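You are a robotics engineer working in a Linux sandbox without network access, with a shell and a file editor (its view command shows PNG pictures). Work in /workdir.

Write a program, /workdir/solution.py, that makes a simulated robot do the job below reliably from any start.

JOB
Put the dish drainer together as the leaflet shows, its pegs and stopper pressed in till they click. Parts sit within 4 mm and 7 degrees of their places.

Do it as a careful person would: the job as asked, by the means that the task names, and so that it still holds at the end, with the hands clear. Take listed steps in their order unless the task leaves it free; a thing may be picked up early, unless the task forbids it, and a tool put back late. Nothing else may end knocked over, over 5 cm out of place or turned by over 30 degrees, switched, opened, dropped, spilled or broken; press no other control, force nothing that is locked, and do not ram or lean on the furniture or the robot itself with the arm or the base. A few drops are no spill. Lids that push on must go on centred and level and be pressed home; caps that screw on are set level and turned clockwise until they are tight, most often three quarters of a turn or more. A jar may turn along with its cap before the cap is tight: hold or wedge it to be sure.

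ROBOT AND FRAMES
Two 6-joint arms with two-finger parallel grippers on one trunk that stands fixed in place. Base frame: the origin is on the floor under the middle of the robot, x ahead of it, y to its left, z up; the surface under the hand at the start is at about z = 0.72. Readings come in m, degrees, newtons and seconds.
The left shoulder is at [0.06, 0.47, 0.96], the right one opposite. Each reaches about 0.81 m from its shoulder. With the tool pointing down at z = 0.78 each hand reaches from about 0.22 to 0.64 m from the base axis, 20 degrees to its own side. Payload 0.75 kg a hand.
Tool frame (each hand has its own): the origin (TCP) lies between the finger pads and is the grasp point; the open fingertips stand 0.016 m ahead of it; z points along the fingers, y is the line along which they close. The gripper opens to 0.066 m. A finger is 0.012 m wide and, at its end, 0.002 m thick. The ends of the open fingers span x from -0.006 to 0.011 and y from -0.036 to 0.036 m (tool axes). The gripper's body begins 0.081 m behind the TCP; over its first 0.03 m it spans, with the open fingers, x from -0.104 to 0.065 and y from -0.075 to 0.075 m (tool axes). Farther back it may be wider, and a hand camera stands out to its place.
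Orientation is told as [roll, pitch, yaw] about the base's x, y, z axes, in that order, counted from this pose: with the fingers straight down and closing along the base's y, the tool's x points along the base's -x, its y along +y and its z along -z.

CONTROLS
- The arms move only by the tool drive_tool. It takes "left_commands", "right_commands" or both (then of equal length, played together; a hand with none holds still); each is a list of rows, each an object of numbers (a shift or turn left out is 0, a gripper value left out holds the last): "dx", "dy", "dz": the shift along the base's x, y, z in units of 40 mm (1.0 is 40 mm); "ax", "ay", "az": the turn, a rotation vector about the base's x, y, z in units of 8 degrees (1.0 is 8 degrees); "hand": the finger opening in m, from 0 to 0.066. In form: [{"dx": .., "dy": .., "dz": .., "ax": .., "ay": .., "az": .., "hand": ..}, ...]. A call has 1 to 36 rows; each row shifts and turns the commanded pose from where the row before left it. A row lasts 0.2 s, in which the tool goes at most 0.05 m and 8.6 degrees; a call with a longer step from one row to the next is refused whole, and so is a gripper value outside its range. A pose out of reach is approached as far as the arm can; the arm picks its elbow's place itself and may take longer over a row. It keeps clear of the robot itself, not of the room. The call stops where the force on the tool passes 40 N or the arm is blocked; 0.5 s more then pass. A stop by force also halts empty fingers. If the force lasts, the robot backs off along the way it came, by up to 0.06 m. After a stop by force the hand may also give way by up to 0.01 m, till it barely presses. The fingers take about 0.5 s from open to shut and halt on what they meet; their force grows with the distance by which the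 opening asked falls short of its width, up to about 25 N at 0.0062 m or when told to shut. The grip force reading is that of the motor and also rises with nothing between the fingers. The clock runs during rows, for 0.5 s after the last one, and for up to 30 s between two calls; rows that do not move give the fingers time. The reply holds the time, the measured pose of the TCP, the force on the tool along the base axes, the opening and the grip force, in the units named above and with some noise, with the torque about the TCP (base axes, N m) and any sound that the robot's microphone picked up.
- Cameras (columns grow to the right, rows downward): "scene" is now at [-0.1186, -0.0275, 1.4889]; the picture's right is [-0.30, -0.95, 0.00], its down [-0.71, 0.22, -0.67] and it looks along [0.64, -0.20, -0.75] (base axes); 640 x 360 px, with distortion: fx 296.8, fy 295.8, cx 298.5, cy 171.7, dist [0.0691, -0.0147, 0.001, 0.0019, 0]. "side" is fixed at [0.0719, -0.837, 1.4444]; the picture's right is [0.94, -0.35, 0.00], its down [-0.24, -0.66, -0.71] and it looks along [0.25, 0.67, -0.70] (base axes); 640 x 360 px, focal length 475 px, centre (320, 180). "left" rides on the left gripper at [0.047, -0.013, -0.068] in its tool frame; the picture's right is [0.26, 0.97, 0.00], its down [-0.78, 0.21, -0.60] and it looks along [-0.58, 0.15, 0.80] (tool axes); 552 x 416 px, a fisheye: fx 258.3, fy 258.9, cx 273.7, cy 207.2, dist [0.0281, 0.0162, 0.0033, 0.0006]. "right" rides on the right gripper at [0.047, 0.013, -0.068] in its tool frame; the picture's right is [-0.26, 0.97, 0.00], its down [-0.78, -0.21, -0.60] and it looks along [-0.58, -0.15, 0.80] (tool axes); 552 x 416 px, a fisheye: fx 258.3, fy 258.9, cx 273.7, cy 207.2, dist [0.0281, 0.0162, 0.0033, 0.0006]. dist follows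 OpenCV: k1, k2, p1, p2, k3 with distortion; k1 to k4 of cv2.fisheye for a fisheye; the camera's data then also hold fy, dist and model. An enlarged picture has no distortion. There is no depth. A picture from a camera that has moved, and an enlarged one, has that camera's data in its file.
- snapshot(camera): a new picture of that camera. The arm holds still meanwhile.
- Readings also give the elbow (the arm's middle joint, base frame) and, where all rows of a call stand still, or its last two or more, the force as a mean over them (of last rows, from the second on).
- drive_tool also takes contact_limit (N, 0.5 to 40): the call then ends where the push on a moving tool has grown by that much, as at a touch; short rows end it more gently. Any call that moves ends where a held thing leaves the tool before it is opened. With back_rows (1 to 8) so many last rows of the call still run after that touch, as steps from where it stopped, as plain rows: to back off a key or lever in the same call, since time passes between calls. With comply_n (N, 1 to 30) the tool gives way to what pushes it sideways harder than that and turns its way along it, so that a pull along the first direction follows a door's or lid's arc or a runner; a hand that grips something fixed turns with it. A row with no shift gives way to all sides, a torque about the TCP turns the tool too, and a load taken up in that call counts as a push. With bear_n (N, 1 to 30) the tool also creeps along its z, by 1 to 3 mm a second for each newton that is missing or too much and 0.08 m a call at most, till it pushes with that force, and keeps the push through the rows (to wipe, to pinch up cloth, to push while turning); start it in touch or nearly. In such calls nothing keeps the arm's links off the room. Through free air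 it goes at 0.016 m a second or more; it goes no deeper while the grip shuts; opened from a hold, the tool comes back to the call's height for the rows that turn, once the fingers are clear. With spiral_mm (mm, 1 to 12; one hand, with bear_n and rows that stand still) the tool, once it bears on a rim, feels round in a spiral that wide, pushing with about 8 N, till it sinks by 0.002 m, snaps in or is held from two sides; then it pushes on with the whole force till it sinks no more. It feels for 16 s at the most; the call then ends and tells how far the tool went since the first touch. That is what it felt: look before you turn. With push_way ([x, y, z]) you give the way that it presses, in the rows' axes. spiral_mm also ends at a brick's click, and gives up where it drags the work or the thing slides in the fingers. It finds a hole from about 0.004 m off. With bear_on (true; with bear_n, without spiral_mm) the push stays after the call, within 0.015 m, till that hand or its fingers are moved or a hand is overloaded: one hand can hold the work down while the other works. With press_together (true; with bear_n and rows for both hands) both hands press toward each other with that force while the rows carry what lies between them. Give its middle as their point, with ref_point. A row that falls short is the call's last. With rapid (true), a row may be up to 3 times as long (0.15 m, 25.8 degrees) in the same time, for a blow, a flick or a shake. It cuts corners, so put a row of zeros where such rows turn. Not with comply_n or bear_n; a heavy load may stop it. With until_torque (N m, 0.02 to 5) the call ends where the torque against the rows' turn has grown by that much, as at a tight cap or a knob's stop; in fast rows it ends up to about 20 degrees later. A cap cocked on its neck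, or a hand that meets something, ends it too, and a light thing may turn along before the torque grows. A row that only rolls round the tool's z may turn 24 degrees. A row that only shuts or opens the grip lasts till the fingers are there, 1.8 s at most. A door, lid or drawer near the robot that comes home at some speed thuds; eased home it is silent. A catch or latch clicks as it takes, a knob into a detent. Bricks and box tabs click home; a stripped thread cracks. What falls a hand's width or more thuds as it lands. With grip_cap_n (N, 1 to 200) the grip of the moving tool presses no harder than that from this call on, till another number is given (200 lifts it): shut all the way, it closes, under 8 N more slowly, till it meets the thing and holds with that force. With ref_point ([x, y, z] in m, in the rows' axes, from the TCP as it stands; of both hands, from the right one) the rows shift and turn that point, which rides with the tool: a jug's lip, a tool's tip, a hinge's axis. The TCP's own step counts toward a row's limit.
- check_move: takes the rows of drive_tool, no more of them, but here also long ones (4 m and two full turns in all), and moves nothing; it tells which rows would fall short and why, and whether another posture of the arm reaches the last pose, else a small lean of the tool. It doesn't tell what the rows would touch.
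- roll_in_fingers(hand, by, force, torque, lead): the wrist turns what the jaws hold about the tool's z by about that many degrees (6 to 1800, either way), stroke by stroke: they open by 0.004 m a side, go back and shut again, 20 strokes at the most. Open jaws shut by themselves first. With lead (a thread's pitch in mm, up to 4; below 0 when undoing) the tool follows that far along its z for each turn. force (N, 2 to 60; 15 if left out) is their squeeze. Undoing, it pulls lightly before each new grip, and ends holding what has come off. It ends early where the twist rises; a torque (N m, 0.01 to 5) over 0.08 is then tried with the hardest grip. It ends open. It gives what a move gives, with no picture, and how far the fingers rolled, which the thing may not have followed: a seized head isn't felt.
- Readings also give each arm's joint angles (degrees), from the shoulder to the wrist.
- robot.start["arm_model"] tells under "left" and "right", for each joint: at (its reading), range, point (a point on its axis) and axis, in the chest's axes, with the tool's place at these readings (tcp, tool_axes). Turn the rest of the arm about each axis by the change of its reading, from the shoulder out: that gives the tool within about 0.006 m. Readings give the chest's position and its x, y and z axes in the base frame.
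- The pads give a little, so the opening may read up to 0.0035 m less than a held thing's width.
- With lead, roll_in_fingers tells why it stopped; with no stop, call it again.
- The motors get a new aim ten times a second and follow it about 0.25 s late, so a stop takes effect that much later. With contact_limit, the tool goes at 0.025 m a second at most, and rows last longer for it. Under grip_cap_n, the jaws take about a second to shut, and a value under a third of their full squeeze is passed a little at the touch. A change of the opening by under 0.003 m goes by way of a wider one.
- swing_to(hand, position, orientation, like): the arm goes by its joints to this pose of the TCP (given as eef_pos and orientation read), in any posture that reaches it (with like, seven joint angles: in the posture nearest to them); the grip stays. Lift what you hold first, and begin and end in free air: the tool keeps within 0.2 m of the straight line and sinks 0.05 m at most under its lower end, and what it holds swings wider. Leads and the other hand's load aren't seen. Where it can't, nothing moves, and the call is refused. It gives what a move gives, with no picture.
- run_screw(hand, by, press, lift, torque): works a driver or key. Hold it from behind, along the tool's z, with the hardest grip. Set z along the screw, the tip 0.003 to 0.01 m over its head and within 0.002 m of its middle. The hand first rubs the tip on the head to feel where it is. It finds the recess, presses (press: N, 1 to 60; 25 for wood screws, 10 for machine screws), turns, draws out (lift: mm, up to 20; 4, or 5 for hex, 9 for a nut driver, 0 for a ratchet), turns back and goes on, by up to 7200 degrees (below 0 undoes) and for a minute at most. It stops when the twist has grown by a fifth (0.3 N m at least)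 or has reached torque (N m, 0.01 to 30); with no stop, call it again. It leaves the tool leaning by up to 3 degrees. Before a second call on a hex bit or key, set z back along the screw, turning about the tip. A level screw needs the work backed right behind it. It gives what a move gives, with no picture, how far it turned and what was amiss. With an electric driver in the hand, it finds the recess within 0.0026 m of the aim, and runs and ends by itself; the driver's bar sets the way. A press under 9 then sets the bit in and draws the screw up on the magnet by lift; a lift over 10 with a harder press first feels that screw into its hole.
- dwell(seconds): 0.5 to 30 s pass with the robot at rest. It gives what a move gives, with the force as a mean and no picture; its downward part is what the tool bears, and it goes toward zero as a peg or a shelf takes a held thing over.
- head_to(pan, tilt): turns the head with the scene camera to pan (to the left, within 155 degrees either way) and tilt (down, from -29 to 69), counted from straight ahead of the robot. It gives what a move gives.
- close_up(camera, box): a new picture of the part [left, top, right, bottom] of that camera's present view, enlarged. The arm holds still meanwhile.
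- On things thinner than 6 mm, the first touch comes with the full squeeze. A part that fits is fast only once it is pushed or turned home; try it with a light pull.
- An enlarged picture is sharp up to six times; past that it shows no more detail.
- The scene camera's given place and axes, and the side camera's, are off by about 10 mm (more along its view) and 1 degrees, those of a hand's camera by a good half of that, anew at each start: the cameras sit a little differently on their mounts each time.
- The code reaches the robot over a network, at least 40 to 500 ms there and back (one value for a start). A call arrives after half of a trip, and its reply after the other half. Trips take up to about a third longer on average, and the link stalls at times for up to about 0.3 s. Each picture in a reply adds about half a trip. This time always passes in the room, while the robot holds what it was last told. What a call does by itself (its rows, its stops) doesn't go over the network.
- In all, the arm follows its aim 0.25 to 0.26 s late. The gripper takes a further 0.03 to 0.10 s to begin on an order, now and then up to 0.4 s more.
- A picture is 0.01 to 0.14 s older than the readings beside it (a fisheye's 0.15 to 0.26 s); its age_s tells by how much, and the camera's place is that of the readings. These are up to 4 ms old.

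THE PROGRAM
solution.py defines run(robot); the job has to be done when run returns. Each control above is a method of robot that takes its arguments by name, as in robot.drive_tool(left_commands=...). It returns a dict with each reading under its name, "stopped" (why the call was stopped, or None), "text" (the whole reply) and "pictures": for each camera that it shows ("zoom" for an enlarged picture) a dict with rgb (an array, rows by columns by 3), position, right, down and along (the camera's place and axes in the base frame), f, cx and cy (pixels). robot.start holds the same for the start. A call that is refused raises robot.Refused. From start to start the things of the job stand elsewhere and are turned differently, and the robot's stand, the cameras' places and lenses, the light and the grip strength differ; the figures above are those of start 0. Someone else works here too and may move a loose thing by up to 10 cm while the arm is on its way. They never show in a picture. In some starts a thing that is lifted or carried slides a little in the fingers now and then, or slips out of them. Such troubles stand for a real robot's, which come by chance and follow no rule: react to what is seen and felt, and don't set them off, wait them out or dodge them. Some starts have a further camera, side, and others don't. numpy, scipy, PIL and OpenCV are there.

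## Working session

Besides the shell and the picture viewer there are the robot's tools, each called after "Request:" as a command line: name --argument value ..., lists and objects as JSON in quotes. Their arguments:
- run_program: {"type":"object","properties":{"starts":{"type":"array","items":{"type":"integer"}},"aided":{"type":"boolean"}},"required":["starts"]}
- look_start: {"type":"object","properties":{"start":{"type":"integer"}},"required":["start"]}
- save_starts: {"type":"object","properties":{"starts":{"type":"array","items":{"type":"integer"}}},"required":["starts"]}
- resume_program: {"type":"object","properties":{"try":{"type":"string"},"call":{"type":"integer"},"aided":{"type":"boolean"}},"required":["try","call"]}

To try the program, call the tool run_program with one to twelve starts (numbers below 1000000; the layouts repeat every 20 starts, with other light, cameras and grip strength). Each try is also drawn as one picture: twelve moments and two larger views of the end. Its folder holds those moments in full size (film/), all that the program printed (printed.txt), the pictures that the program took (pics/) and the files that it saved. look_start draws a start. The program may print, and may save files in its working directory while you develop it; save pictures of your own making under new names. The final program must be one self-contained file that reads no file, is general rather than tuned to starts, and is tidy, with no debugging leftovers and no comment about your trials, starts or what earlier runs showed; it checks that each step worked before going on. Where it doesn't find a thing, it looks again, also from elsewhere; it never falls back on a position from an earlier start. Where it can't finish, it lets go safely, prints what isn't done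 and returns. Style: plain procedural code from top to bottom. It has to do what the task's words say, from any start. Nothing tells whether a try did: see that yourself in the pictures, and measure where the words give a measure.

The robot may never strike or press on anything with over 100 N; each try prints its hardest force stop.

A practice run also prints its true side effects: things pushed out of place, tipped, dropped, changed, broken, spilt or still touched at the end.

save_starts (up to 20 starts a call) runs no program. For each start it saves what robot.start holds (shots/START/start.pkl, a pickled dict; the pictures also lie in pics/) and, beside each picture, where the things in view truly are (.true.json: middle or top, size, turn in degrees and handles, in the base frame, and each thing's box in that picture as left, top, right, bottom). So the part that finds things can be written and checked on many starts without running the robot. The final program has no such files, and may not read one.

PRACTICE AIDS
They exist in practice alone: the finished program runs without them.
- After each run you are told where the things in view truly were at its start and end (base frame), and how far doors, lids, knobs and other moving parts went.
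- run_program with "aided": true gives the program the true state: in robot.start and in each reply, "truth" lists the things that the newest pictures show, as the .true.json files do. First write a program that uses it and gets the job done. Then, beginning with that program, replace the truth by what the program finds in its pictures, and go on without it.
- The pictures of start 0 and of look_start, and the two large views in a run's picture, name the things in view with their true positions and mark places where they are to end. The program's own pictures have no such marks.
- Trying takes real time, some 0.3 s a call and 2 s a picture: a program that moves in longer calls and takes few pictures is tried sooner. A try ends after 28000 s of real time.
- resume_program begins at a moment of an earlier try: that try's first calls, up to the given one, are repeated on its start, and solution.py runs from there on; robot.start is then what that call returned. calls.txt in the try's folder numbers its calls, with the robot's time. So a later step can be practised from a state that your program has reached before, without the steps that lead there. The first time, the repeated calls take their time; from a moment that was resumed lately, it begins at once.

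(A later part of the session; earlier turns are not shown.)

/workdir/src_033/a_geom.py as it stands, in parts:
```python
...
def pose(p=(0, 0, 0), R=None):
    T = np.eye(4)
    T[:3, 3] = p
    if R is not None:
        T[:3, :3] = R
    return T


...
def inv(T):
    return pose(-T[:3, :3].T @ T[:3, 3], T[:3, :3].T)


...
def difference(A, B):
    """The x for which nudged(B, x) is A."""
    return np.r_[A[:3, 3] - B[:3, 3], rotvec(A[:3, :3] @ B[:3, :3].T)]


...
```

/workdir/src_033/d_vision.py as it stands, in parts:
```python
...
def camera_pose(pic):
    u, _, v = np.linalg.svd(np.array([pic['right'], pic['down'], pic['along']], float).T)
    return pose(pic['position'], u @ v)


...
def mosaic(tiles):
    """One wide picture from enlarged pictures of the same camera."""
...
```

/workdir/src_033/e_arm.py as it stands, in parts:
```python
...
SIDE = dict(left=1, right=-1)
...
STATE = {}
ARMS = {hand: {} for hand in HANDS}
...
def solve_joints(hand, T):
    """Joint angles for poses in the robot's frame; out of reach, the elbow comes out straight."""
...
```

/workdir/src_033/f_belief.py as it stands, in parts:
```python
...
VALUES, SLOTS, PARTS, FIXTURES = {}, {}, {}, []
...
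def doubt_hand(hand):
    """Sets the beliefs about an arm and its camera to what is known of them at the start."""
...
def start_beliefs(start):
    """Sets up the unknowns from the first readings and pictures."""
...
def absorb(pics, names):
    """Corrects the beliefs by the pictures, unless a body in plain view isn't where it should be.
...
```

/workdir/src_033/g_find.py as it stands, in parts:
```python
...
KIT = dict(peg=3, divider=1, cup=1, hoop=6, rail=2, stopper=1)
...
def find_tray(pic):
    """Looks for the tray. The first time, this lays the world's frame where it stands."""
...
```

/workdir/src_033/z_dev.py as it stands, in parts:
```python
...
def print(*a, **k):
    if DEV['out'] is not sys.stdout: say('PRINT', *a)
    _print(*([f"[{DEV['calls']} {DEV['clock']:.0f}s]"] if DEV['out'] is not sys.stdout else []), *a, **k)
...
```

View /tmp/cal906.png

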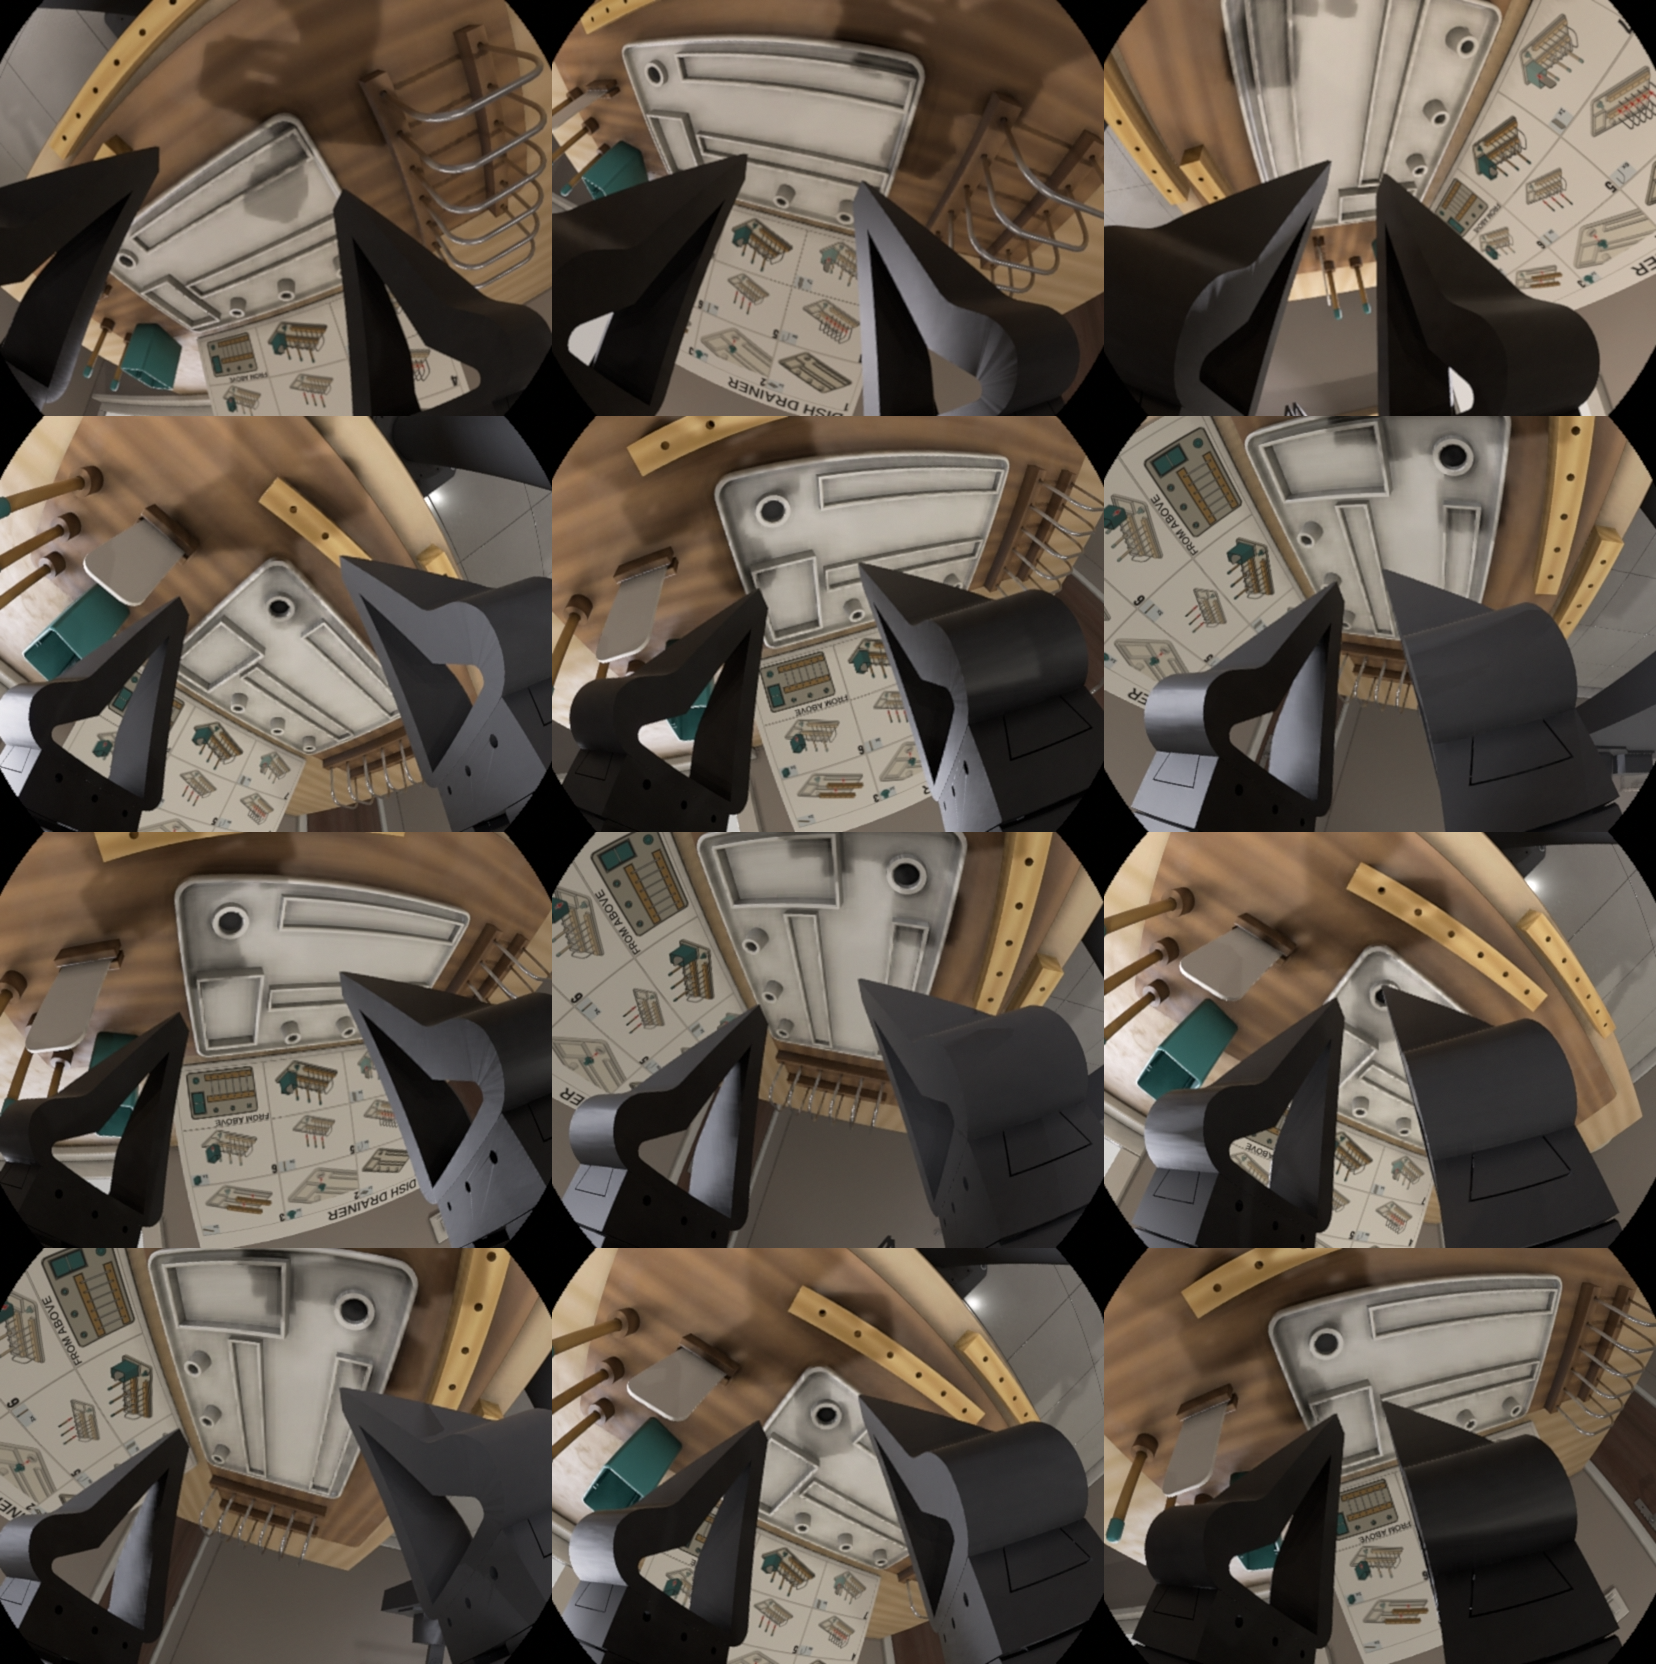

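Request:
save_starts --starts '[906]'

```text
shots/906: start.pkl, pics/000_scene.true.json, pics/000_right.true.json, pics/000_left.true.json, pics/000_side.true.json
```

```bash
cd /workdir && ls; cat runs/034_start906/pics/036_right.json; echo; cat runs/034_start906/pics/005_zoom.json; echo; sed -n 310,812p solution.py; sed -n 1318,1372p solution.py
```

```text
an1.py
an2.py
an3.py
an4.py
an5.py
an6.py
an7.py
an8.py
ba2.py
ba_base.py
ba_f.py
ba_fing.py
ba_p.py
cal.py
cm.py
cmpmaps.py
cr.py
cr2.py
dev.py
dg.py
dry.py
e1.py
e2.py
e3.py
e30.py
e31.py
e4.py
e5.py
e6.py
ed.py
exp
exp1.py
exp2.py
exp3.py
exp4.py
explib.py
explib2.py
fd.py
fda.sh
final_029.py
final_031.py
final_034.py
fr.py
fr2.py
fr3.py
fr4.py
fr5.py
fr6.py
fs.py
fs2.py
ins.py
jl.py
keys.py
kin.py
lc.py
ld.py
lk.py
mem.py
mont.py
mos.py
mv.py
o1.txt
o2.txt
pics
pj.py
pj2.py
pk.py
pl.py
plan.py
q.py
rd.py
reg.py
runs
sba.py
se.py
seg.sh
sh.py
shots
simstart.py
solution.py
src
src_017
src_018
src_023
src_024
src_025
src_026
src_027
src_029
src_031
src_033
src_old
start0
sv.py
t.py
t1.py
t2.py
t3.py
t4.py
t5.py
t6.py
t7.py
t8.py
t9.py
truthlib.py
tv.py
vis0.py
viscore.py
worlds
{"position": [0.3675, -0.1953, 0.9539], "right": [-0.611, 0.7917, -0.0031], "down": [0.6357, 0.493, 0.5939], "along": [0.4717, 0.3609, -0.8046], "f": 258.3, "cx": 273.7, "cy": 207.2, "fy": 258.9, "dist": [0.0281, 0.0162, 0.0033, 0.0006], "model": "fisheye", "age_s": 0.171}
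{"position": [-0.1226, -0.0043, 1.4877], "right": [-0.0515, -0.9987, 0.0], "down": [-0.7863, 0.0405, -0.6165], "along": [0.6157, -0.0317, -0.7874], "f": 1256.5, "cx": 1102.3, "cy": 502.9, "age_s": 0.026}

def divider_shape(kind=PLAIN):
    side = np.vstack([rounded(49, 224, 12, 0)[:12, :2], [[-24.5, 0], [24.5, 0]]])
    solid = np.vstack([np.c_[np.full(len(side), s), side] for s in (1.35, -1.35)]) * MM
    return shape([solid], [outline(solid, kind)])


def finger_shape(side):
    """In the tool frame of a shut hand."""
    tip = [[-3.4, 0, 16], [6.9, 0, 16], [-3.4, 2, 16], [6.4, 2, 16]]
    middle = [[-23.5, 5.57, -40], [17, 5.57, -40], [-16, 26, -40], [18, 26, -40]]
    back = [[x, y, -81] for x in (-30, 24) for y in (5.57, 34)]
    solids = [np.array(s) * [1, side, 1] * MM for s in (tip + middle, middle + back)]
    edges = outline(solids[0], LIGHT, MM)
    edges[:, 12:15] *= -1
    return shape(solids, [edges[edges[:, 2] > -35 * MM]], 8 * MM, slack=1.2 * MM)


def palm_shape(side):
    solids = [box((0, 0, -96), (74, 150, 30)), box((49, 13 * side, -88), (44, 46, 44)),
              box((-62, 0, -138), (86, 50, 64)), box((0, 0, -165), (76, 84, 110))]
    return shape([s * MM for s in solids], step=20 * MM, slack=4 * MM)


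SHAPES = dict(tray=tray_shape(), stopper=stopper_shape(TEAL), rail=rail_shape(), hoop=hoop_shape(), peg=peg_shape(),
              cup=cup_shape(), divider=divider_shape())
SOUGHT = dict({kind: [body] for kind, body in SHAPES.items()}, hoop=[hoop_shape(GREY), SHAPES['hoop']],
              divider=[divider_shape(GREY), SHAPES['divider']], rail=[rail_shape(SPOT), SHAPES['rail']])
DETAILED = dict(stopper=stopper_shape(TEAL, CREASE))
HOLDERS = dict(hoop=shape([box((x, 0, 10), (22, 62, 20)) * MM for x in (50, -50)]),
               peg=shape([lathe([(13.5, 0), (13.5, 20)], n=12) * MM]),
               divider=shape([box((0, 0, 10), (22, 62, 20)) * MM]))
BOARD = shape([box((-40, 0, -5), (330, 780, 10)) * MM], step=.1)
LEAFLET = shape([box((4, 0, 155), (8, 426, 310)) * MM],
                [marks(rounded(303, 420, 0, 0)[:, ::-1] * MM + EZ * 154 * MM, GREY, True, 5 * MM, -EX)], 9 * MM, MM)
GROUND = shape([box((80, 0, -60), (720, 1500, 100)) * MM, BOARD['points']], step=.5)
TRAY_FLOOR = shape([box((0, 0, 0), (.22, .32, 2 * FLOOR))], step=.5)
FINGERS = {side: finger_shape(side) for side in (1, -1)}
PALMS = dict(left=palm_shape(-1), right=palm_shape(1))
PLATFORM = shape([box((145, 0, 825), (56, 1200, 24)) * MM], step=12 * MM, slack=4 * MM)
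FOREARM = shape([box((0, 0, 150), (66, 70, 340)) * MM], step=30 * MM, slack=8 * MM)


# ---------------------------------------------------------------- fitting shapes to pictures

def camera_pose(pic):
    u, _, v = np.linalg.svd(np.array([pic['right'], pic['down'], pic['along']], float).T)
    return pose(pic['position'], u @ v)


def project(pic, P):
    """Pixels of points given in the camera's frame."""
    x, y, z = P[..., 0], P[..., 1], P[..., 2]
    if pic.get('model') == 'fisheye':
        k = pic['dist']
        r = np.hypot(x, y) + 1e-12
        t = np.arctan2(r, z)
        s = t * (1 + t ** 2 * (k[0] + t ** 2 * (k[1] + t ** 2 * (k[2] + t ** 2 * k[3])))) / r
        a, b = x * s, y * s
    else:
        z = np.maximum(z, 1e-3)
        a, b = x / z, y / z
        if pic.get('dist') is not None:
            k1, k2, p1, p2, k3 = pic['dist']
            r = np.minimum(a * a + b * b, 3.0)
            s = 1 + r * (k1 + r * (k2 + r * k3))
            a, b = (a * s + 2 * p1 * a * b + p2 * (r + 2 * a * a),
                    b * s + p1 * (r + 2 * b * b) + 2 * p2 * a * b)
    return np.stack([pic['f'] * a + pic['cx'] - .5, pic.get('fy', pic['f']) * b + pic['cy'] - .5], -1)


def in_picture(pic, uv, margin=4):
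    height, width = pic['rgb'].shape[:2]
    inside = ((uv > margin) & (uv < np.array([width, height]) - 1 - margin)).all(-1)
    if pic.get('model') == 'fisheye':
        inside &= np.linalg.norm(uv - [pic['cx'], pic['cy']], axis=-1) < 1.08 * pic['f']
    return inside


def hues(rgb):
    """Brightness, and how teal and how yellow, along the last axis."""
    r, g, b = rgb[..., 0], rgb[..., 1], rgb[..., 2]
    total = r + g + b + 25
    return total, (g + b - 2 * r) / total, (r + g - 2 * b) / total


def smoothed(pic):
    if 'smooth' not in pic:
        pic['smooth'] = cv2.GaussianBlur(np.asarray(pic['rgb'], np.float32), (0, 0), .7)
    return pic['smooth']


def thinned(rows, most):
    return rows[np.linspace(0, len(rows) - 1, min(len(rows), most)).astype(int)]


def is_mark(rows):
    return (rows[:, 6:9] == rows[:, 9:12]).all(1)


def visible_samples(pic, camera, things, k, most):
    """The edge samples of things[k] that this picture should show."""
    body, T = things[k]
    rows = body['edges']
    eye = apply(inv(T), camera[:3, 3])
    view = unit(eye - rows[:, :3])
    a, b = (rows[:, 6:9] * view).sum(1), (rows[:, 9:12] * view).sum(1)
    keep = np.where(is_mark(rows), a > .15, a * b < 0) & (abs((rows[:, 3:6] * view).sum(1)) < .997)
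    rows = rows[keep & ((rows[:, 15] != STEP) | ((rows[:, 12:15] * view).sum(1) < .25))]
    rows[rows[:, 15] == STEP, 15] = LIGHT
    rows = thinned(rows[in_picture(pic, project(pic, apply(inv(camera) @ T, rows[:, :3])))], 2 * most)
    reach = np.where(is_mark(rows) | (rows[:, 15] == CREASE), .999, 1e3)
    rows = rows[~blocked(body, eye, rows[:, :3], reach, -.25 * MM)]
    rows[rows[:, 15] == CREASE, 15] = PLAIN
    sight = apply(T, body['middle']) - camera[:3, 3]
    for j, (other, U) in enumerate(things):
        offset = apply(U, other['middle']) - camera[:3, 3]
        nearest = sight * np.clip(offset @ sight / (sight @ sight), 0, 1)
        if j != k and len(rows) and np.linalg.norm(offset - nearest) < other['radius'] + body['radius']:
            to_other = inv(U) @ T
            rows = rows[~blocked(other, apply(to_other, eye), apply(to_other, rows[:, :3]), .995, other['slack'])]
    return thinned(rows, most)


def view_motions(scene, n, wanted):
    """For each camera and wanted thing: the derivatives of the thing's pose in the camera's frame."""
    def views(x):
        cameras, things = scene(x)
        return {(i, k): inv(camera) @ things[k][1] for i, camera in enumerate(cameras) for k in wanted}

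    now, moved = views(np.zeros(n)), [views(1e-3 * e) for e in np.eye(n)]
    return {key: np.array([(m[key] - now[key])[:3] for m in moved]) / 1e-3 for key in now}


def edge_terms(pics, cameras, things, motions, most):
    """For each picture and wanted thing: pixels, normals and the pixels' derivatives."""
    terms = []
    for (i, k), motion in motions.items():
        pic, view = pics[i], inv(cameras[i]) @ things[k][1]
        rows = visible_samples(pic, cameras[i], things, k, most)
        if len(rows) < 3:
            continue
        points = apply(view, rows[:, :3])
        uv = project(pic, points)
        speeds = rows[:, :3] @ motion[:, :, :3].transpose(0, 2, 1) + motion[:, None, :, 3]
        moved = project(pic, points + 1e-3 * speeds)
        tangent, side = (project(pic, apply(view, rows[:, :3] + 1e-4 * rows[:, c:c + 3])) - uv for c in (3, 12))
        normal = unit(tangent)[:, ::-1] * [1, -1]
        normal *= np.where((normal * side).sum(1) < 0, -1, 1)[:, None]
        terms.append(dict(pic=pic, view=i, thing=k, rows=rows, uv=uv, normal=normal, kind=rows[:, 15].astype(int),
                          noise=np.hypot(.35, things[k][0]['blur'] * pic['f'] / np.linalg.norm(points, axis=1)),
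                          J=(moved - uv) / 1e-3, slope=((moved - uv) * normal).sum(2).T / 1e-3))
    return terms


def edge_offsets(term, radius):
    """For each sample, the way to the best edge along its normal, and that edge's strength."""
    uv, normal, kind = term['uv'], term['normal'], term['kind'][:, None]
    half = int(np.ceil(radius.max())) + 3
    d = np.arange(-half, half + 1)
    line = uv[:, None] + d[:, None] * normal[:, None]
    profile = 0
    for along in (-1.5, 0, 1.5):
        at = (line + along * (normal[:, ::-1] * [1, -1])[:, None]).astype(np.float32)
        profile = profile + cv2.remap(smoothed(term['pic']), at, None, cv2.INTER_LINEAR,
                                      borderMode=cv2.BORDER_REPLICATE) / 3
    total, teal, yellow = hues(profile)
    change = (profile[:, 3:-1] - profile[:, 1:-3]) / 2
    size = np.linalg.norm(change, axis=2) * 3 ** .5
    size = np.where(kind == LIGHT, np.maximum(change.sum(2), 0), size)
    teal, yellow = teal[:, 4:] - teal[:, :-4], yellow[:, 4:] - yellow[:, :-4]
    gate = np.select([kind == TEAL, kind == WOOD], [teal / .25, np.maximum(yellow / .06, .5)], 1)
    contrast = size / total[:, 2:-2]
    strength = (contrast / (contrast + .02) * np.clip(gate, 0, 1))[:, 1:-1]
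    before, here, after = size[:, :-2], size[:, 1:-1], size[:, 2:]
    offset = d[3:-3] + np.clip((before - after) / (2 * (before - 2 * here + after) - 1e-9), -.5, .5)
    merit = strength * np.exp(-(offset / radius[:, None]) ** 2) * ((here > before) & (here >= after))
    merit *= abs(offset) <= radius[:, None]
    best = np.arange(len(uv)), merit.argmax(1)
    return offset[best], np.where(merit[best] > 0, strength[best], 0)


def dark_dots(pic, shrink):
    """From 0 to a half: how much darker than all that lies round it a dot of a rail hole's size is."""
    brightness = hues(smoothed(pic))[0]
    radius = int(pic['f'] * 7 * MM / (1.0 if pic['camera'] == 'scene' else .35)) + 1
    ring = cv2.circle(np.zeros((2 * radius + 1,) * 2, np.uint8), (radius, radius), radius, 1)
    dots = np.clip(cv2.erode(brightness, ring) / brightness - 1.25, 0, .5)
    return cv2.dilate(dots, np.ones((shrink, shrink)))


def edge_layers(rgb, kind):
    """The one or two pictures in which an edge of this kind is a rise."""
    total, teal, yellow = hues(rgb)
    if kind in (LIGHT, PLAIN):
        return [np.log(total), yellow] if kind == PLAIN else [np.log(total)]
    return [teal * .4 if kind == TEAL else yellow if kind == WOOD else -yellow]


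def edges_by_heading(layer):
    """For each of twelve directions in turn: how strongly the layer rises that way, at half its size."""
    size, heading = cv2.cartToPolar(cv2.Sobel(layer, -1, 1, 0, scale=1 / 8), cv2.Sobel(layer, -1, 0, 1, scale=1 / 8))
    even = [(0, n % 2) for n in layer.shape]
    heading = np.pad((heading * 6 / np.pi + .5).astype(np.uint8) % 12, even)
    size = np.pad(np.maximum(size - .003, 0) / (size + .02), even)
    return (cv2.resize(size * (heading == k), None, fx=.5, fy=.5, interpolation=cv2.INTER_AREA) for k in range(12))


def edge_maps(pic, kind, shrink):
    """Edge strength of one kind for twelve directions of the normal, in a smaller picture."""
    key = 'maps', kind, shrink
    if key not in pic:
        small = smoothed(pic)
        if shrink > 2:
            small = cv2.resize(small, None, fx=2 / shrink, fy=2 / shrink, interpolation=cv2.INTER_AREA)
        if kind == SPOT:
            size = [(n + 1) // 2 for n in small.shape[1::-1]]
            maps = [cv2.resize(dark_dots(pic, shrink), size, interpolation=cv2.INTER_AREA)] * 12
        else:
            maps = [np.max(found, 0) for found in zip(*map(edges_by_heading, edge_layers(small, kind)))]
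        if kind == PLAIN:
            maps = [maps[k] + maps[k + 6] for k in range(6)] * 2
        blurred = (cv2.GaussianBlur(maps[k] + .4 * (maps[k - 1] + maps[k - 11]), (0, 0), .7) for k in range(12))
        pic[key] = np.array([(np.sqrt(np.minimum(strength, 1)) * 255).astype(np.uint8) for strength in blurred])
    return pic[key]


def map_scores(term, steps, shrink):
    """The summed edge strength at a term's samples after each of these steps of the unknowns."""
    direction = np.round(np.arctan2(term['normal'][:, 1], term['normal'][:, 0]) * 6 / np.pi).astype(int) % 12
    steps, score = np.c_[steps, np.ones(len(steps))].astype(np.float32), 0
    for kind in np.unique(term['kind']):
        maps, chosen = edge_maps(term['pic'], kind, shrink), term['kind'] == kind
        start = (term['uv'][chosen] + .5) / shrink - .5 + np.outer(direction[chosen], [0, maps.shape[1]])
        at = steps @ np.r_[term['J'][:, chosen] / shrink, [start]].reshape(steps.shape[1], -1).astype(np.float32)
        strength = cv2.remap(maps.reshape(-1, maps.shape[2]), at.reshape(len(steps), -1, 2), None, cv2.INTER_LINEAR)
        score = score + strength.sum(1) / 255
    return score


def rough_search(terms, x):
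    """A random search round x, from coarse to fine, for the best overall match of edges."""
    slope = np.concatenate([t['slope'] for t in terms])
    strengths, axes = np.linalg.eigh(slope.T @ slope / len(slope))
    pixels = np.sqrt(np.maximum(strengths, 1e-9))
    shrink = int(2 ** np.clip(np.round(np.log2(pixels.max() / 3)), 1, 4))
    crowd = RNG.normal(size=(1500, len(x))) * 1.1 * (pixels > .4 * shrink) @ axes.T
    crowd[0] = 0
    while True:
        for narrow in (1.0, .6, .4):
            score = sum(map_scores(t, crowd, shrink) for t in terms) / len(slope)
            best = crowd[np.argsort(.002 * ((x + crowd) ** 2).sum(1) - score)[:30]]
            step = np.minimum(narrow * shrink * .7 / pixels, .5 * narrow)
            crowd = np.r_[best, np.repeat(best, 10, 0) + RNG.normal(size=(300, len(x))) * step @ axes.T]
        if shrink <= 2:
            return x + best[0]
        shrink //= 2


def fit(pics, scene, root, wanted, rough=True, start=None):
    """Fits the unknowns of scene(x) -> (camera poses, things) to the pictures.

    root is the square root of their covariance beforehand. Gives x, its new root, and for each
    wanted thing how many of its samples lie on an edge and how many were looked at."""
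    z = np.zeros(root.shape[1]) if start is None else np.linalg.lstsq(root, start, rcond=None)[0]
    motions = view_motions(lambda step: scene(root @ (z + step)), len(z), wanted)
    terms = edge_terms(pics, *scene(root @ z), motions, 130) if rough else []
    if terms:
        z = rough_search(terms, z)
    information = np.eye(len(z))
    for radius in (6, 4, 2.5, 2):
        terms = edge_terms(pics, *scene(root @ z), motions, 350)
        if not terms:
            break
        for t in terms:
            t['offset'], t['strength'] = edge_offsets(t, radius * t['noise'] / .45)
        A, offset, strength, noise = (np.concatenate([t[key] for t in terms])
                                      for key in ('slope', 'offset', 'strength', 'noise'))
        step = np.zeros(len(z))
        for width in (2.0, 1.4, 1.0, .7):
            miss = (offset - A @ step) / noise
            weight = .15 * strength ** 2 / noise ** 2 / (1 + (miss / (width * radius)) ** 2) ** 2
            information = A.T @ (A * weight[:, None]) + np.eye(len(z))
            step = np.linalg.solve(information, A.T @ (weight * offset) - z)
        z = z + step
        for t in terms:
            t['miss'] = t['offset'] - t['slope'] @ step
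            t['good'] = (abs(t['miss']) < 2.2 * t['noise']) & (t['strength'] > .25)
    good, seen = (np.array([sum(count(t['good']) for t in terms if t['thing'] == k) for k in wanted])
                  for count in (np.count_nonzero, len))
    return dict(x=root @ z, z=z, root=root @ np.linalg.cholesky(np.linalg.inv(information)), odd=np.linalg.norm(z),
                good=good, seen=seen, share=good / np.maximum(seen, 1), terms=terms)


def weakest_way(terms):
    """That step of the unknowns, about a pixel long, which moves the least share of fitting samples; and this share."""
    slope, good, noise = (np.concatenate([t[key] for t in terms]) for key in ('slope', 'good', 'noise'))
    weighted, floor = slope / noise[:, None], 30 * np.eye(slope.shape[1])
    shares, ways = eigh(weighted[good].T @ weighted[good] + floor, weighted.T @ weighted + floor)
    return ways[:, 0] / (np.percentile(abs(slope @ ways[:, 0]), 95) + 1e-9), shares[0]


def worth(result):
    return result['good'].sum() - 4 * result['odd']


def slid_along(pics, scene, root, wanted, result):
    """Long edges also fit a body that has slid along them, so this tries the other places where the rest may fit."""
    for _ in range(3 if result['terms'] else 0):
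        way, share = weakest_way(result['terms'])
        if share > .35:
            break
        steps = np.outer(np.arange(-90, 91), way)
        score = sum(map_scores(t, steps, 2) for t in result['terms']) - 2 * np.linalg.norm(result['z'] + steps, axis=1)
        peaks = np.flatnonzero((score > np.roll(score, 1)) & (score >= np.roll(score, -1)))
        best = max((fit(pics, scene, root, wanted, False, root @ (result['z'] + steps[k]))
                    for k in peaks[np.argsort(-score[peaks])[:3]]), key=worth, default=result)
        if worth(best) < worth(result) + 15:
            break
        result = best
    return result


def mosaic(tiles):
    """One wide picture from enlarged pictures of the same camera."""
    f = tiles[0]['f']
    frames = np.array([(np.array([(0, 0), t['rgb'].shape[1::-1]]) - [t['cx'], t['cy']]) * f / t['f'] for t in tiles])
    low = frames[:, 0].min(0)
    width, height = (frames[:, 1].max(0) - low).astype(int)
    total, weights = np.zeros((height, width, 3), np.float32), np.full((height, width, 1), 1e-6, np.float32)
    for t, frame in zip(tiles, frames - low):
        (left, top), (right, bottom) = frame.astype(int)
        s, size, region = f / t['f'], (int(right - left), int(bottom - top)), np.s_[top:bottom, left:right]
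        M = np.c_[s * np.eye(2), frame[0] - [left, top] + (s - 1) / 2]
        rows, columns = (np.minimum(np.arange(n), np.arange(n)[::-1]) for n in t['rgb'].shape[:2])
        weight = cv2.warpAffine(np.minimum.outer(rows, columns).astype(np.float32), M, size)[..., None]
        total[region] += weight * cv2.warpAffine(np.ascontiguousarray(t['rgb']), M, size, flags=cv2.INTER_CUBIC,
                                                 borderMode=cv2.BORDER_REPLICATE)
        weights[region] += weight
    total /= weights
    return dict(tiles[0], rgb=total.astype(np.uint8), cx=-low[0], cy=-low[1])


# ---------------------------------------------------------------- the arms

HANDS = 'left', 'right'
OTHER = dict(left='right', right='left')
SIDE = dict(left=1, right=-1)
UPPER_ARM, KINK, FOREARM_LENGTH, HAND_LENGTH = np.hypot(.0595, .3), np.arctan2(.0595, .3), .3, .1998
LOWEST = np.array([-120, -70, 25, -140, 12, -168]) * DEG
HIGHEST = np.array([120, 68.5, 162, 140, 118, 168]) * DEG
STIFFNESS = np.array([43, 265, 227, 10, 37, 10.])
DOWN = np.diag([-1., 1, -1])
WIDE = 66 * MM
ROW_UNITS, ROW_GRAIN = np.repeat([40 * MM, 8 * DEG], 3), np.repeat([.1 * MM, .01 * DEG], 3)

STATE = {}
ARMS = {hand: {} for hand in HANDS}


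def about(axis, a):
    """Rotation matrices about the x (0), y (1) or z (2) axis."""
    R = np.zeros((*np.shape(a), 3, 3))
    i, j = (axis + 1) % 3, (axis + 2) % 3
    R[..., axis, axis] = 1
    R[..., i, i] = R[..., j, j] = np.cos(a)
    R[..., j, i] = np.sin(a)
    R[..., i, j] = -np.sin(a)
    return R


def shoulder(hand):
    return np.array([.06, .47 * SIDE[hand], .96])


def chain(hand, q):
    """In the robot's frame: the tool's pose, the forearm's pose, and a point and the axis of each joint."""
    waist = about(2, q[0])
    upper = waist @ about(1, q[1])
    fore = upper @ about(1, q[2]) @ about(2, q[3])
    tool = fore @ about(1, q[4]) @ about(2, q[5])
    root = shoulder(hand)
    elbow = root + upper @ [.0595, 0, .3]
    wrist = elbow + fore[:, 2] * FOREARM_LENGTH
    return (pose(wrist + tool[:, 2] * HAND_LENGTH, tool), pose(elbow, fore),
            np.array([root, root, elbow, wrist, wrist, wrist]),
            np.array([EZ, waist[:, 1], waist[:, 1], fore[:, 2], fore[:, 1], tool[:, 2]]))


def jacobian(hand, q):
    T, _, points, axes = chain(hand, q)
    return np.vstack([np.cross(axes, T[:3, 3] - points).T, axes.T])


def solve_joints(hand, T):
    """Joint angles for poses in the robot's frame; out of reach, the elbow comes out straight."""
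    w = T[..., :3, 3] - T[..., :3, 2] * HAND_LENGTH - shoulder(hand)
    c = ((w ** 2).sum(-1) - UPPER_ARM ** 2 - FOREARM_LENGTH ** 2) / (2 * UPPER_ARM * FOREARM_LENGTH)
    bend = np.arccos(np.clip(c, -1, 1))
    waist = np.arctan2(w[..., 1], w[..., 0])
    upper = (np.arctan2(np.hypot(w[..., 0], w[..., 1]), w[..., 2])
             - np.arctan2(FOREARM_LENGTH * np.sin(bend), UPPER_ARM + FOREARM_LENGTH * np.cos(bend)))
    M = about(1, -upper - bend) @ about(2, -waist) @ T[..., :3, :3]
    return np.stack([waist, upper - KINK, bend + KINK, np.arctan2(M[..., 1, 2], M[..., 0, 2]),
                     np.arccos(np.clip(M[..., 2, 2], -1, 1)), np.arctan2(M[..., 2, 1], -M[..., 2, 0])], -1)


def loads(hand, q):
    """The torque of the arm's own weight at each joint."""
    T, _, points, axes = chain(hand, q)
    masses = (points[2], 1.0, 2), (points[3], 1.0, 3), (T[:3, 3], .3, 6)
    torque = np.zeros(6)
    for point, mass, n in masses:
        lever = point - points[:n]
        torque[:n] += 9.81 * mass * (axes[:n, 1] * lever[:, 0] - axes[:n, 0] * lever[:, 1])
    return torque


def lead(hand, q, way):
    """How far each joint's aim must lie from q, for it to rest there (way 0) or to move up to it (1, -1)."""
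    load = loads(hand, q)
    friction = np.array([.13, .53, .31, .14, .21, .18]) + np.array([0, .075, 0, .28, 0, 0]) * abs(load)
    return (friction * way - np.array([0, .173, .098, .75, .47, 0]) * load) * DEG


def read_pose(reply, hand):
    roll, pitch, yaw = np.radians(reply[hand + '_orientation'])
    return pose(reply[hand + '_eef_pos'], about(2, yaw) @ about(1, pitch) @ about(0, roll) @ DOWN)


def take_readings(reply):
    """Notes each arm's joint angles, made finer by the reading of its pose, its opening, and any click."""
    for hand in HANDS:
        q = np.radians(np.delete(reply[hand + '_joint angles'], 2))
        q[[0, 3, 5]] *= -SIDE[hand]
        weight = np.r_[[1 / (.1 * MM)] * 3, [1 / (.1 * DEG)] * 3]
        A = np.vstack([jacobian(hand, q) * weight[:, None], np.eye(6) / (.05 * DEG)])
        miss = difference(read_pose(reply, hand), chain(hand, q)[0])
        q += np.linalg.lstsq(A, np.r_[miss * weight, np.zeros(6)], rcond=None)[0]
        ARMS[hand].update(q=q, opening=reply[hand + '_gripper_width'])
    STATE['snapped'] = STATE.get('snapped') or 'snap' in str(reply.get('heard'))
    return reply


def swing(hand, q):
    """Goes through free air by the robot's own means, after which the commanded pose is known."""
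    aim = chain(hand, q + lead(hand, q, 0))[0]
    R = aim[:3, :3] @ DOWN
    angles = np.degrees([np.arctan2(R[2, 1], R[2, 2]), -np.arcsin(R[2, 0]), np.arctan2(R[1, 0], R[0, 0])])
    like = np.degrees(np.insert(q * np.where([1, 0, 0, 1, 0, 1], -SIDE[hand], 1), 2, 0))
    take_readings(STATE['robot'].swing_to(hand=hand, position=aim[:3, 3].tolist(), orientation=angles.tolist(),
                                          like=like.tolist()))
    ARMS[hand]['aim'] = aim


def send(hand, aims, opening=None):
    """Commands these joint angles, a row each. The fingers narrow at the start, or widen at the end.

    The rows are rounded as the robot would round them, so that the commanded pose stays known."""
    arm, rows, poses = ARMS[hand], [], [ARMS[hand]['aim']]
    for q in aims:
        aim = chain(hand, q)[0]
        step = difference(aim, poses[-1])
        pieces = int(max(np.linalg.norm(step[:3]) / .048, np.linalg.norm(step[3:]) / (8.3 * DEG))) + 1
        for to_go in range(pieces, 0, -1):
            step = np.round(difference(aim, poses[-1]) / to_go / ROW_GRAIN) * ROW_GRAIN
            rows.append(dict(zip(('dx', 'dy', 'dz', 'ax', 'ay', 'az'), (step / ROW_UNITS).tolist())))
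            poses.append(nudged(poses[-1], step))
    if opening is not None:
        rows[0 if opening < arm['opening'] else max(0, len(rows) - 5)]['hand'] = float(opening)
    for i in range(0, len(rows), 36):
        reply = take_readings(STATE['robot'].drive_tool(**{hand + '_commands': rows[i:i + 36]}))
        arm['aim'] = poses[min(i + 36, len(rows))]
        if reply['stopped']:
            arm['aim'] = chain(hand, arm['q'] + lead(hand, arm['q'], 0))[0]
            raise Trouble(f"the {hand} arm was stopped: {reply['stopped']}")


def follow(hand, path, opening=None, trims=0):
    """Drives the joints along a path, making up for sag and friction, and leaves them at ease."""
    steps = np.diff(np.vstack([ARMS[hand]['q'], path]), axis=0)
    ways = np.sign(steps) * (abs(steps).sum(0) > .05 * DEG)
    aims = list(path + trims + [lead(hand, q, way) for q, way in zip(path, ways)])
    send(hand, aims + aims[-1:] * 3 + [path[-1] + lead(hand, path[-1], 0)], opening)


def relax(hand):
    """Takes the strain out of an arm, where it stands."""
    send(hand, [ARMS[hand]['q'] + lead(hand, ARMS[hand]['q'], 0)] * 2)


def joint_line(hand, a, b, pace=1.0):
    """Rows of joint angles from a to b that start and end gently."""
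    tools = [chain(hand, a + (b - a) * t)[0] for t in np.linspace(0, 1, 7)]
    steps = np.array([difference(u, v) for u, v in zip(tools, tools[1:])])
    rows = max(np.linalg.norm(steps[:, :3], axis=1).max() * 6 / .03,
               np.linalg.norm(steps[:, 3:], axis=1).max() * 6 / (6.5 * DEG), abs(b - a).max() / (7 * DEG))
    speed = np.ones(int(rows / pace) + 3)
    speed[[0, -1]], speed[[1, -2]] = .25, .65
    return a + (b - a) * (np.cumsum(speed) / speed.sum())[:, None]


# ---------------------------------------------------------------- what the program believes
                    note_if_likely(pic, kind, T, least)


def table_spots():
    """The middles of squares that cover what the arms can reach of the table."""
    spots = apply(VALUES['robot'], [[x, y, 0] for x in np.arange(.2, .8, .14) for y in np.arange(-.56, .6, .14)])
    return spots * [1, 1, 0]


def survey_picture():
    """A sharp picture of the whole table, put together from enlarged ones of the head camera."""
    view = STATE['robot'].start['pictures']['scene']
    places = [(int(view['cx']) - 262 + 125 * i, int(view['cy']) - 118 + 78 * j) for j in range(3) for i in range(4)]
    tiles = [STATE['robot'].close_up(camera='scene', box=[left, top, left + 149, top + 84]) for left, top in places]
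    return dict(mosaic([tile['pictures']['zoom'] for tile in tiles]), camera='scene')


def find_leaflet(pic):
    """The leaflet leans behind the board, where the hands must keep clear of it."""
    camera, root = world()[0]['scene'], pose_spread((6, 15, 1), (.3, .3, 2.5))
    poses = [pose([.155, y, TABLE], rot(EY * 28 * DEG)) for y in np.linspace(-.15, .15, 11)]
    results = [(fit([pic], lambda x: ([camera], [(LEAFLET, nudged(T, x))]), root, [0]), T) for T in poses]
    result, T = max(results, key=lambda row: row[0]['good'][0])
    FIXTURES.append((LEAFLET, nudged(T, result['x'])))


def find_tray(pic):
    """Looks for the tray. The first time, this lays the world's frame where it stands."""
    if not STATE['framed']:
        STATE['head'] = camera_pose(pic)
        VALUES['robot'] = pose([0, 0, -.72 + TABLE])
    spots = table_spots()
    spots = spots[(abs(apply(inv(VALUES['robot']), spots)[:, :2] - [.5, 0]) < .2).all(1)]
    poses = likely_poses(pic, 'tray', None, [turned(EZ * a * DEG) for a in range(-28, 29, 4)], spots, 8)
    camera = world()[0]['scene']
    root = part_spread('tray', np.eye(4), 8, 7) if STATE['framed'] else pose_spread(8, 2)
    results = [(fit([pic], lambda x: ([camera], [(SHAPES['tray'], nudged(T, x))]), root, [0]), T)
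               for T in islice(poses, 6)]
    result, T = max(results, key=lambda row: row[0]['share'][0])
    T = nudged(T, result['x'])
    T = pose(T[:3, 3], turn_between(T[:3, 2], EZ) @ T[:3, :3])
    if STATE['framed']:
        believe('tray', T, part_spread('tray', T, 3, 4))
    else:
        believe('robot', inv(T) @ VALUES['robot'], pose_spread((10, 10, 2), (.15, .15, 1.5)))
        floor = project(pic, apply(inv(world()[0]['scene']), box((-.028, 0, FLOOR), (.04, .2, 0))))
        STATE['white'] = np.median(hues_at(pic, floor)[2])
    PARTS['tray']['known'] = True
    if absorb([pic], ['tray'])['tray'] != 'seen':
        PARTS['tray']['known'] = False
        raise Trouble('the tray is not to be seen')
    STATE['framed'] = True


# ---------------------------------------------------------------- ways to hold the parts
```

```bash
cd /workdir && cat > rc.py <<'EOF'
"""replay calibration offline: python3 rc.py RUNDIR START [module]"""
import sys, json, glob, pickle, importlib, os
import numpy as np
from PIL import Image
run, start = sys.argv[1], sys.argv[2]
S = importlib.import_module(sys.argv[3] if len(sys.argv) > 3 else 'final_034')
np.set_printoptions(precision=1, suppress=True, linewidth=200)
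st = pickle.load(open(f'shots/{start}/start.pkl', 'rb'))
def load(f):
    return dict(json.load(open(f[:-4] + '.json')), rgb=np.array(Image.open(f).convert('RGB')))
files = sorted(glob.glob(f'{run}/pics/*.png'), key=lambda f: int(os.path.basename(f).split('_')[0]))
files = [f for f in files if not os.path.basename(f).startswith('000')]
class R: pass
R.start = st
S.STATE.update(robot=R, framed=False, surveyed=False, searches=0, snapped=False)
S.PARTS.update({n: dict(kind=n.split()[0], known=False, seat=None) for n in ['tray'] + [f'{k} {i+1}' for k, c in S.KIT.items() for i in range(c)]})
S.start_beliefs(st)
for h in S.HANDS: S.ARMS[h]['q'] = S.solve_joints(h, S.pose([.33, .6 * S.SIDE[h], 1.05], S.DOWN))
pic = dict(S.mosaic([load(f) for f in files[:12]]), camera='scene')
S.find_tray(pic)
rest = []
for f in files[12:]:
    if 'zoom' in f: break
    rest.append(f)
_match = S.match; res = []
def match(p, n):
    r = _match(p, n); res.append((n, r)); return r
S.match = match
tiles = []
for i, f in enumerate(rest):
    h = 'left' if 'left' in os.path.basename(f) else 'right'
    if i % 3 == 0: S.doubt_hand(h); print('---', h)
    p = dict(load(f), camera=h)
    park = S.ARMS[h]['q']
    S.ARMS[h]['q'] = S.solve_joints(h, S.camera_pose(p) @ S.inv(S.ARMS[h]['mount']))
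    S.ARMS[h]['opening'] = (66, 40, 18)[i % 3] * S.MM
    im = p['rgb'].copy()
    for names in [h + ' finger 1', h + ' finger -1'], ['tray']:
        res.clear()
        v = S.absorb([p], names)
        print(os.path.basename(f), list(v.values()), [(list(map(int, r['good'])), list(map(int, r['seen'])), round(r['odd'], 1)) for n, r in res],
              'cam', S.difference(S.VALUES[h + ' camera'], S.ARMS[h]['mount'])[:3] / S.MM, 'abs', S.VALUES[h + ' camera'][:3, 3] / S.MM)
        for t in res[0][1]['terms']:
            for uv, g in zip(t['uv'], t['good']):
                im[int(uv[1] + .5), int(uv[0] + .5)] = (0, 255, 0) if g else (255, 0, 0)
    tiles.append(im)
    S.ARMS[h]['q'] = park
while len(tiles) % 3: tiles.append(tiles[0] * 0)
Image.fromarray(np.vstack([np.hstack(tiles[i:i + 3]) for i in range(0, len(tiles), 3)])).save('/tmp/rc.png')
EOF
time python3 rc.py runs/034_start906 906
```

```text
--- left
021_left.png ['seen', 'seen'] [([120, 111], [123, 116], np.float64(2.4))] cam [-0.2  7.8  7.7] abs [ 48.1  -5.  -60.4]
021_left.png ['seen'] [([340], [350], np.float64(2.3))] cam [-0.2  7.8  7.7] abs [ 48.1  -5.  -60.4]
025_left.png ['seen', 'seen'] [([78, 119], [123, 123], np.float64(0.7))] cam [-0.2  8.   7.6] abs [ 48.1  -4.8 -60.5]
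025_left.png ['seen'] [([348], [350], np.float64(1.4))] cam [-0.2  8.   7.6] abs [ 48.1  -4.8 -60.5]
029_left.png ['seen', 'seen'] [([117, 123], [123, 123], np.float64(0.4))] cam [-0.2  8.   7.6] abs [ 48.1  -4.8 -60.5]
029_left.png ['seen'] [([338], [350], np.float64(0.5))] cam [-0.2  8.   7.6] abs [ 48.1  -4.8 -60.5]
--- right
036_right.png ['seen', 'seen'] [([102, 85], [123, 123], np.float64(1.7))] cam [-1.   1.4  0.5] abs [ 45.4  14.  -66.9]
036_right.png ['seen'] [([313], [350], np.float64(3.4))] cam [-1.   1.3  0.5] abs [ 45.4  13.9 -66.9]
040_right.png ['hidden', 'amiss'] [([60, 20], [123, 123], np.float64(2.9))] cam [-1.   1.3  0.5] abs [ 45.4  13.9 -66.9]
040_right.png ['seen'] [([344], [350], np.float64(1.5))] cam [-1.   1.3  0.5] abs [ 45.4  13.9 -66.9]
044_right.png ['hidden', 'amiss'] [([65, 5], [123, 123], np.float64(2.6))] cam [-1.   1.3  0.5] abs [ 45.4  13.9 -66.9]
044_right.png ['seen'] [([324], [350], np.float64(1.5))] cam [-1.   1.3  0.5] abs [ 45.4  13.9 -66.9]
--- right
051_right.png ['seen', 'seen'] [([102, 103], [123, 123], np.float64(2.0))] cam [-0.9  1.   0.5] abs [ 45.5  13.6 -66.9]
051_right.png ['seen'] [([331], [350], np.float64(2.7))] cam [-0.9  0.9  0.5] abs [ 45.6  13.5 -66.9]
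055_right.png ['hidden', 'amiss'] [([59, 16], [123, 123], np.float64(1.7))] cam [-0.9  0.9  0.5] abs [ 45.6  13.5 -66.9]
055_right.png ['seen'] [([319], [350], np.float64(1.5))] cam [-0.9  1.   0.5] abs [ 45.6  13.5 -66.9]
059_right.png ['hidden', 'amiss'] [([50, 4], [123, 123], np.float64(3.4))] cam [-0.9  1.   0.5] abs [ 45.6  13.5 -66.9]
059_right.png ['seen'] [([142], [167], np.float64(0.8))] cam [-0.9  1.   0.5] abs [ 45.6  13.5 -66.9]
--- right
066_right.png ['seen', 'seen'] [([116, 117], [123, 122], np.float64(1.5))] cam [ 0.7  5.5 -5.8] abs [ 47.2  18.1 -73.2]
066_right.png ['seen'] [([319], [350], np.float64(3.0))] cam [ 0.8  5.5 -5.8] abs [ 47.2  18.1 -73.2]
070_right.png ['seen', 'seen'] [([119, 120], [123, 123], np.float64(0.5))] cam [ 0.7  5.5 -5.8] abs [ 47.1  18.1 -73.2]
070_right.png ['seen'] [([299], [329], np.float64(0.9))] cam [ 0.7  5.5 -5.8] abs [ 47.1  18.1 -73.2]
073_right.png ['seen', 'seen'] [([94, 116], [98, 123], np.float64(0.6))] cam [ 0.7  5.5 -5.8] abs [ 47.1  18.1 -73.2]
073_right.png ['seen'] [([343], [350], np.float64(1.1))] cam [ 0.7  5.5 -5.8] abs [ 47.1  18.1 -73.2]
real	0m5.538s
user	0m7.200s
sys	0m0.130s
```

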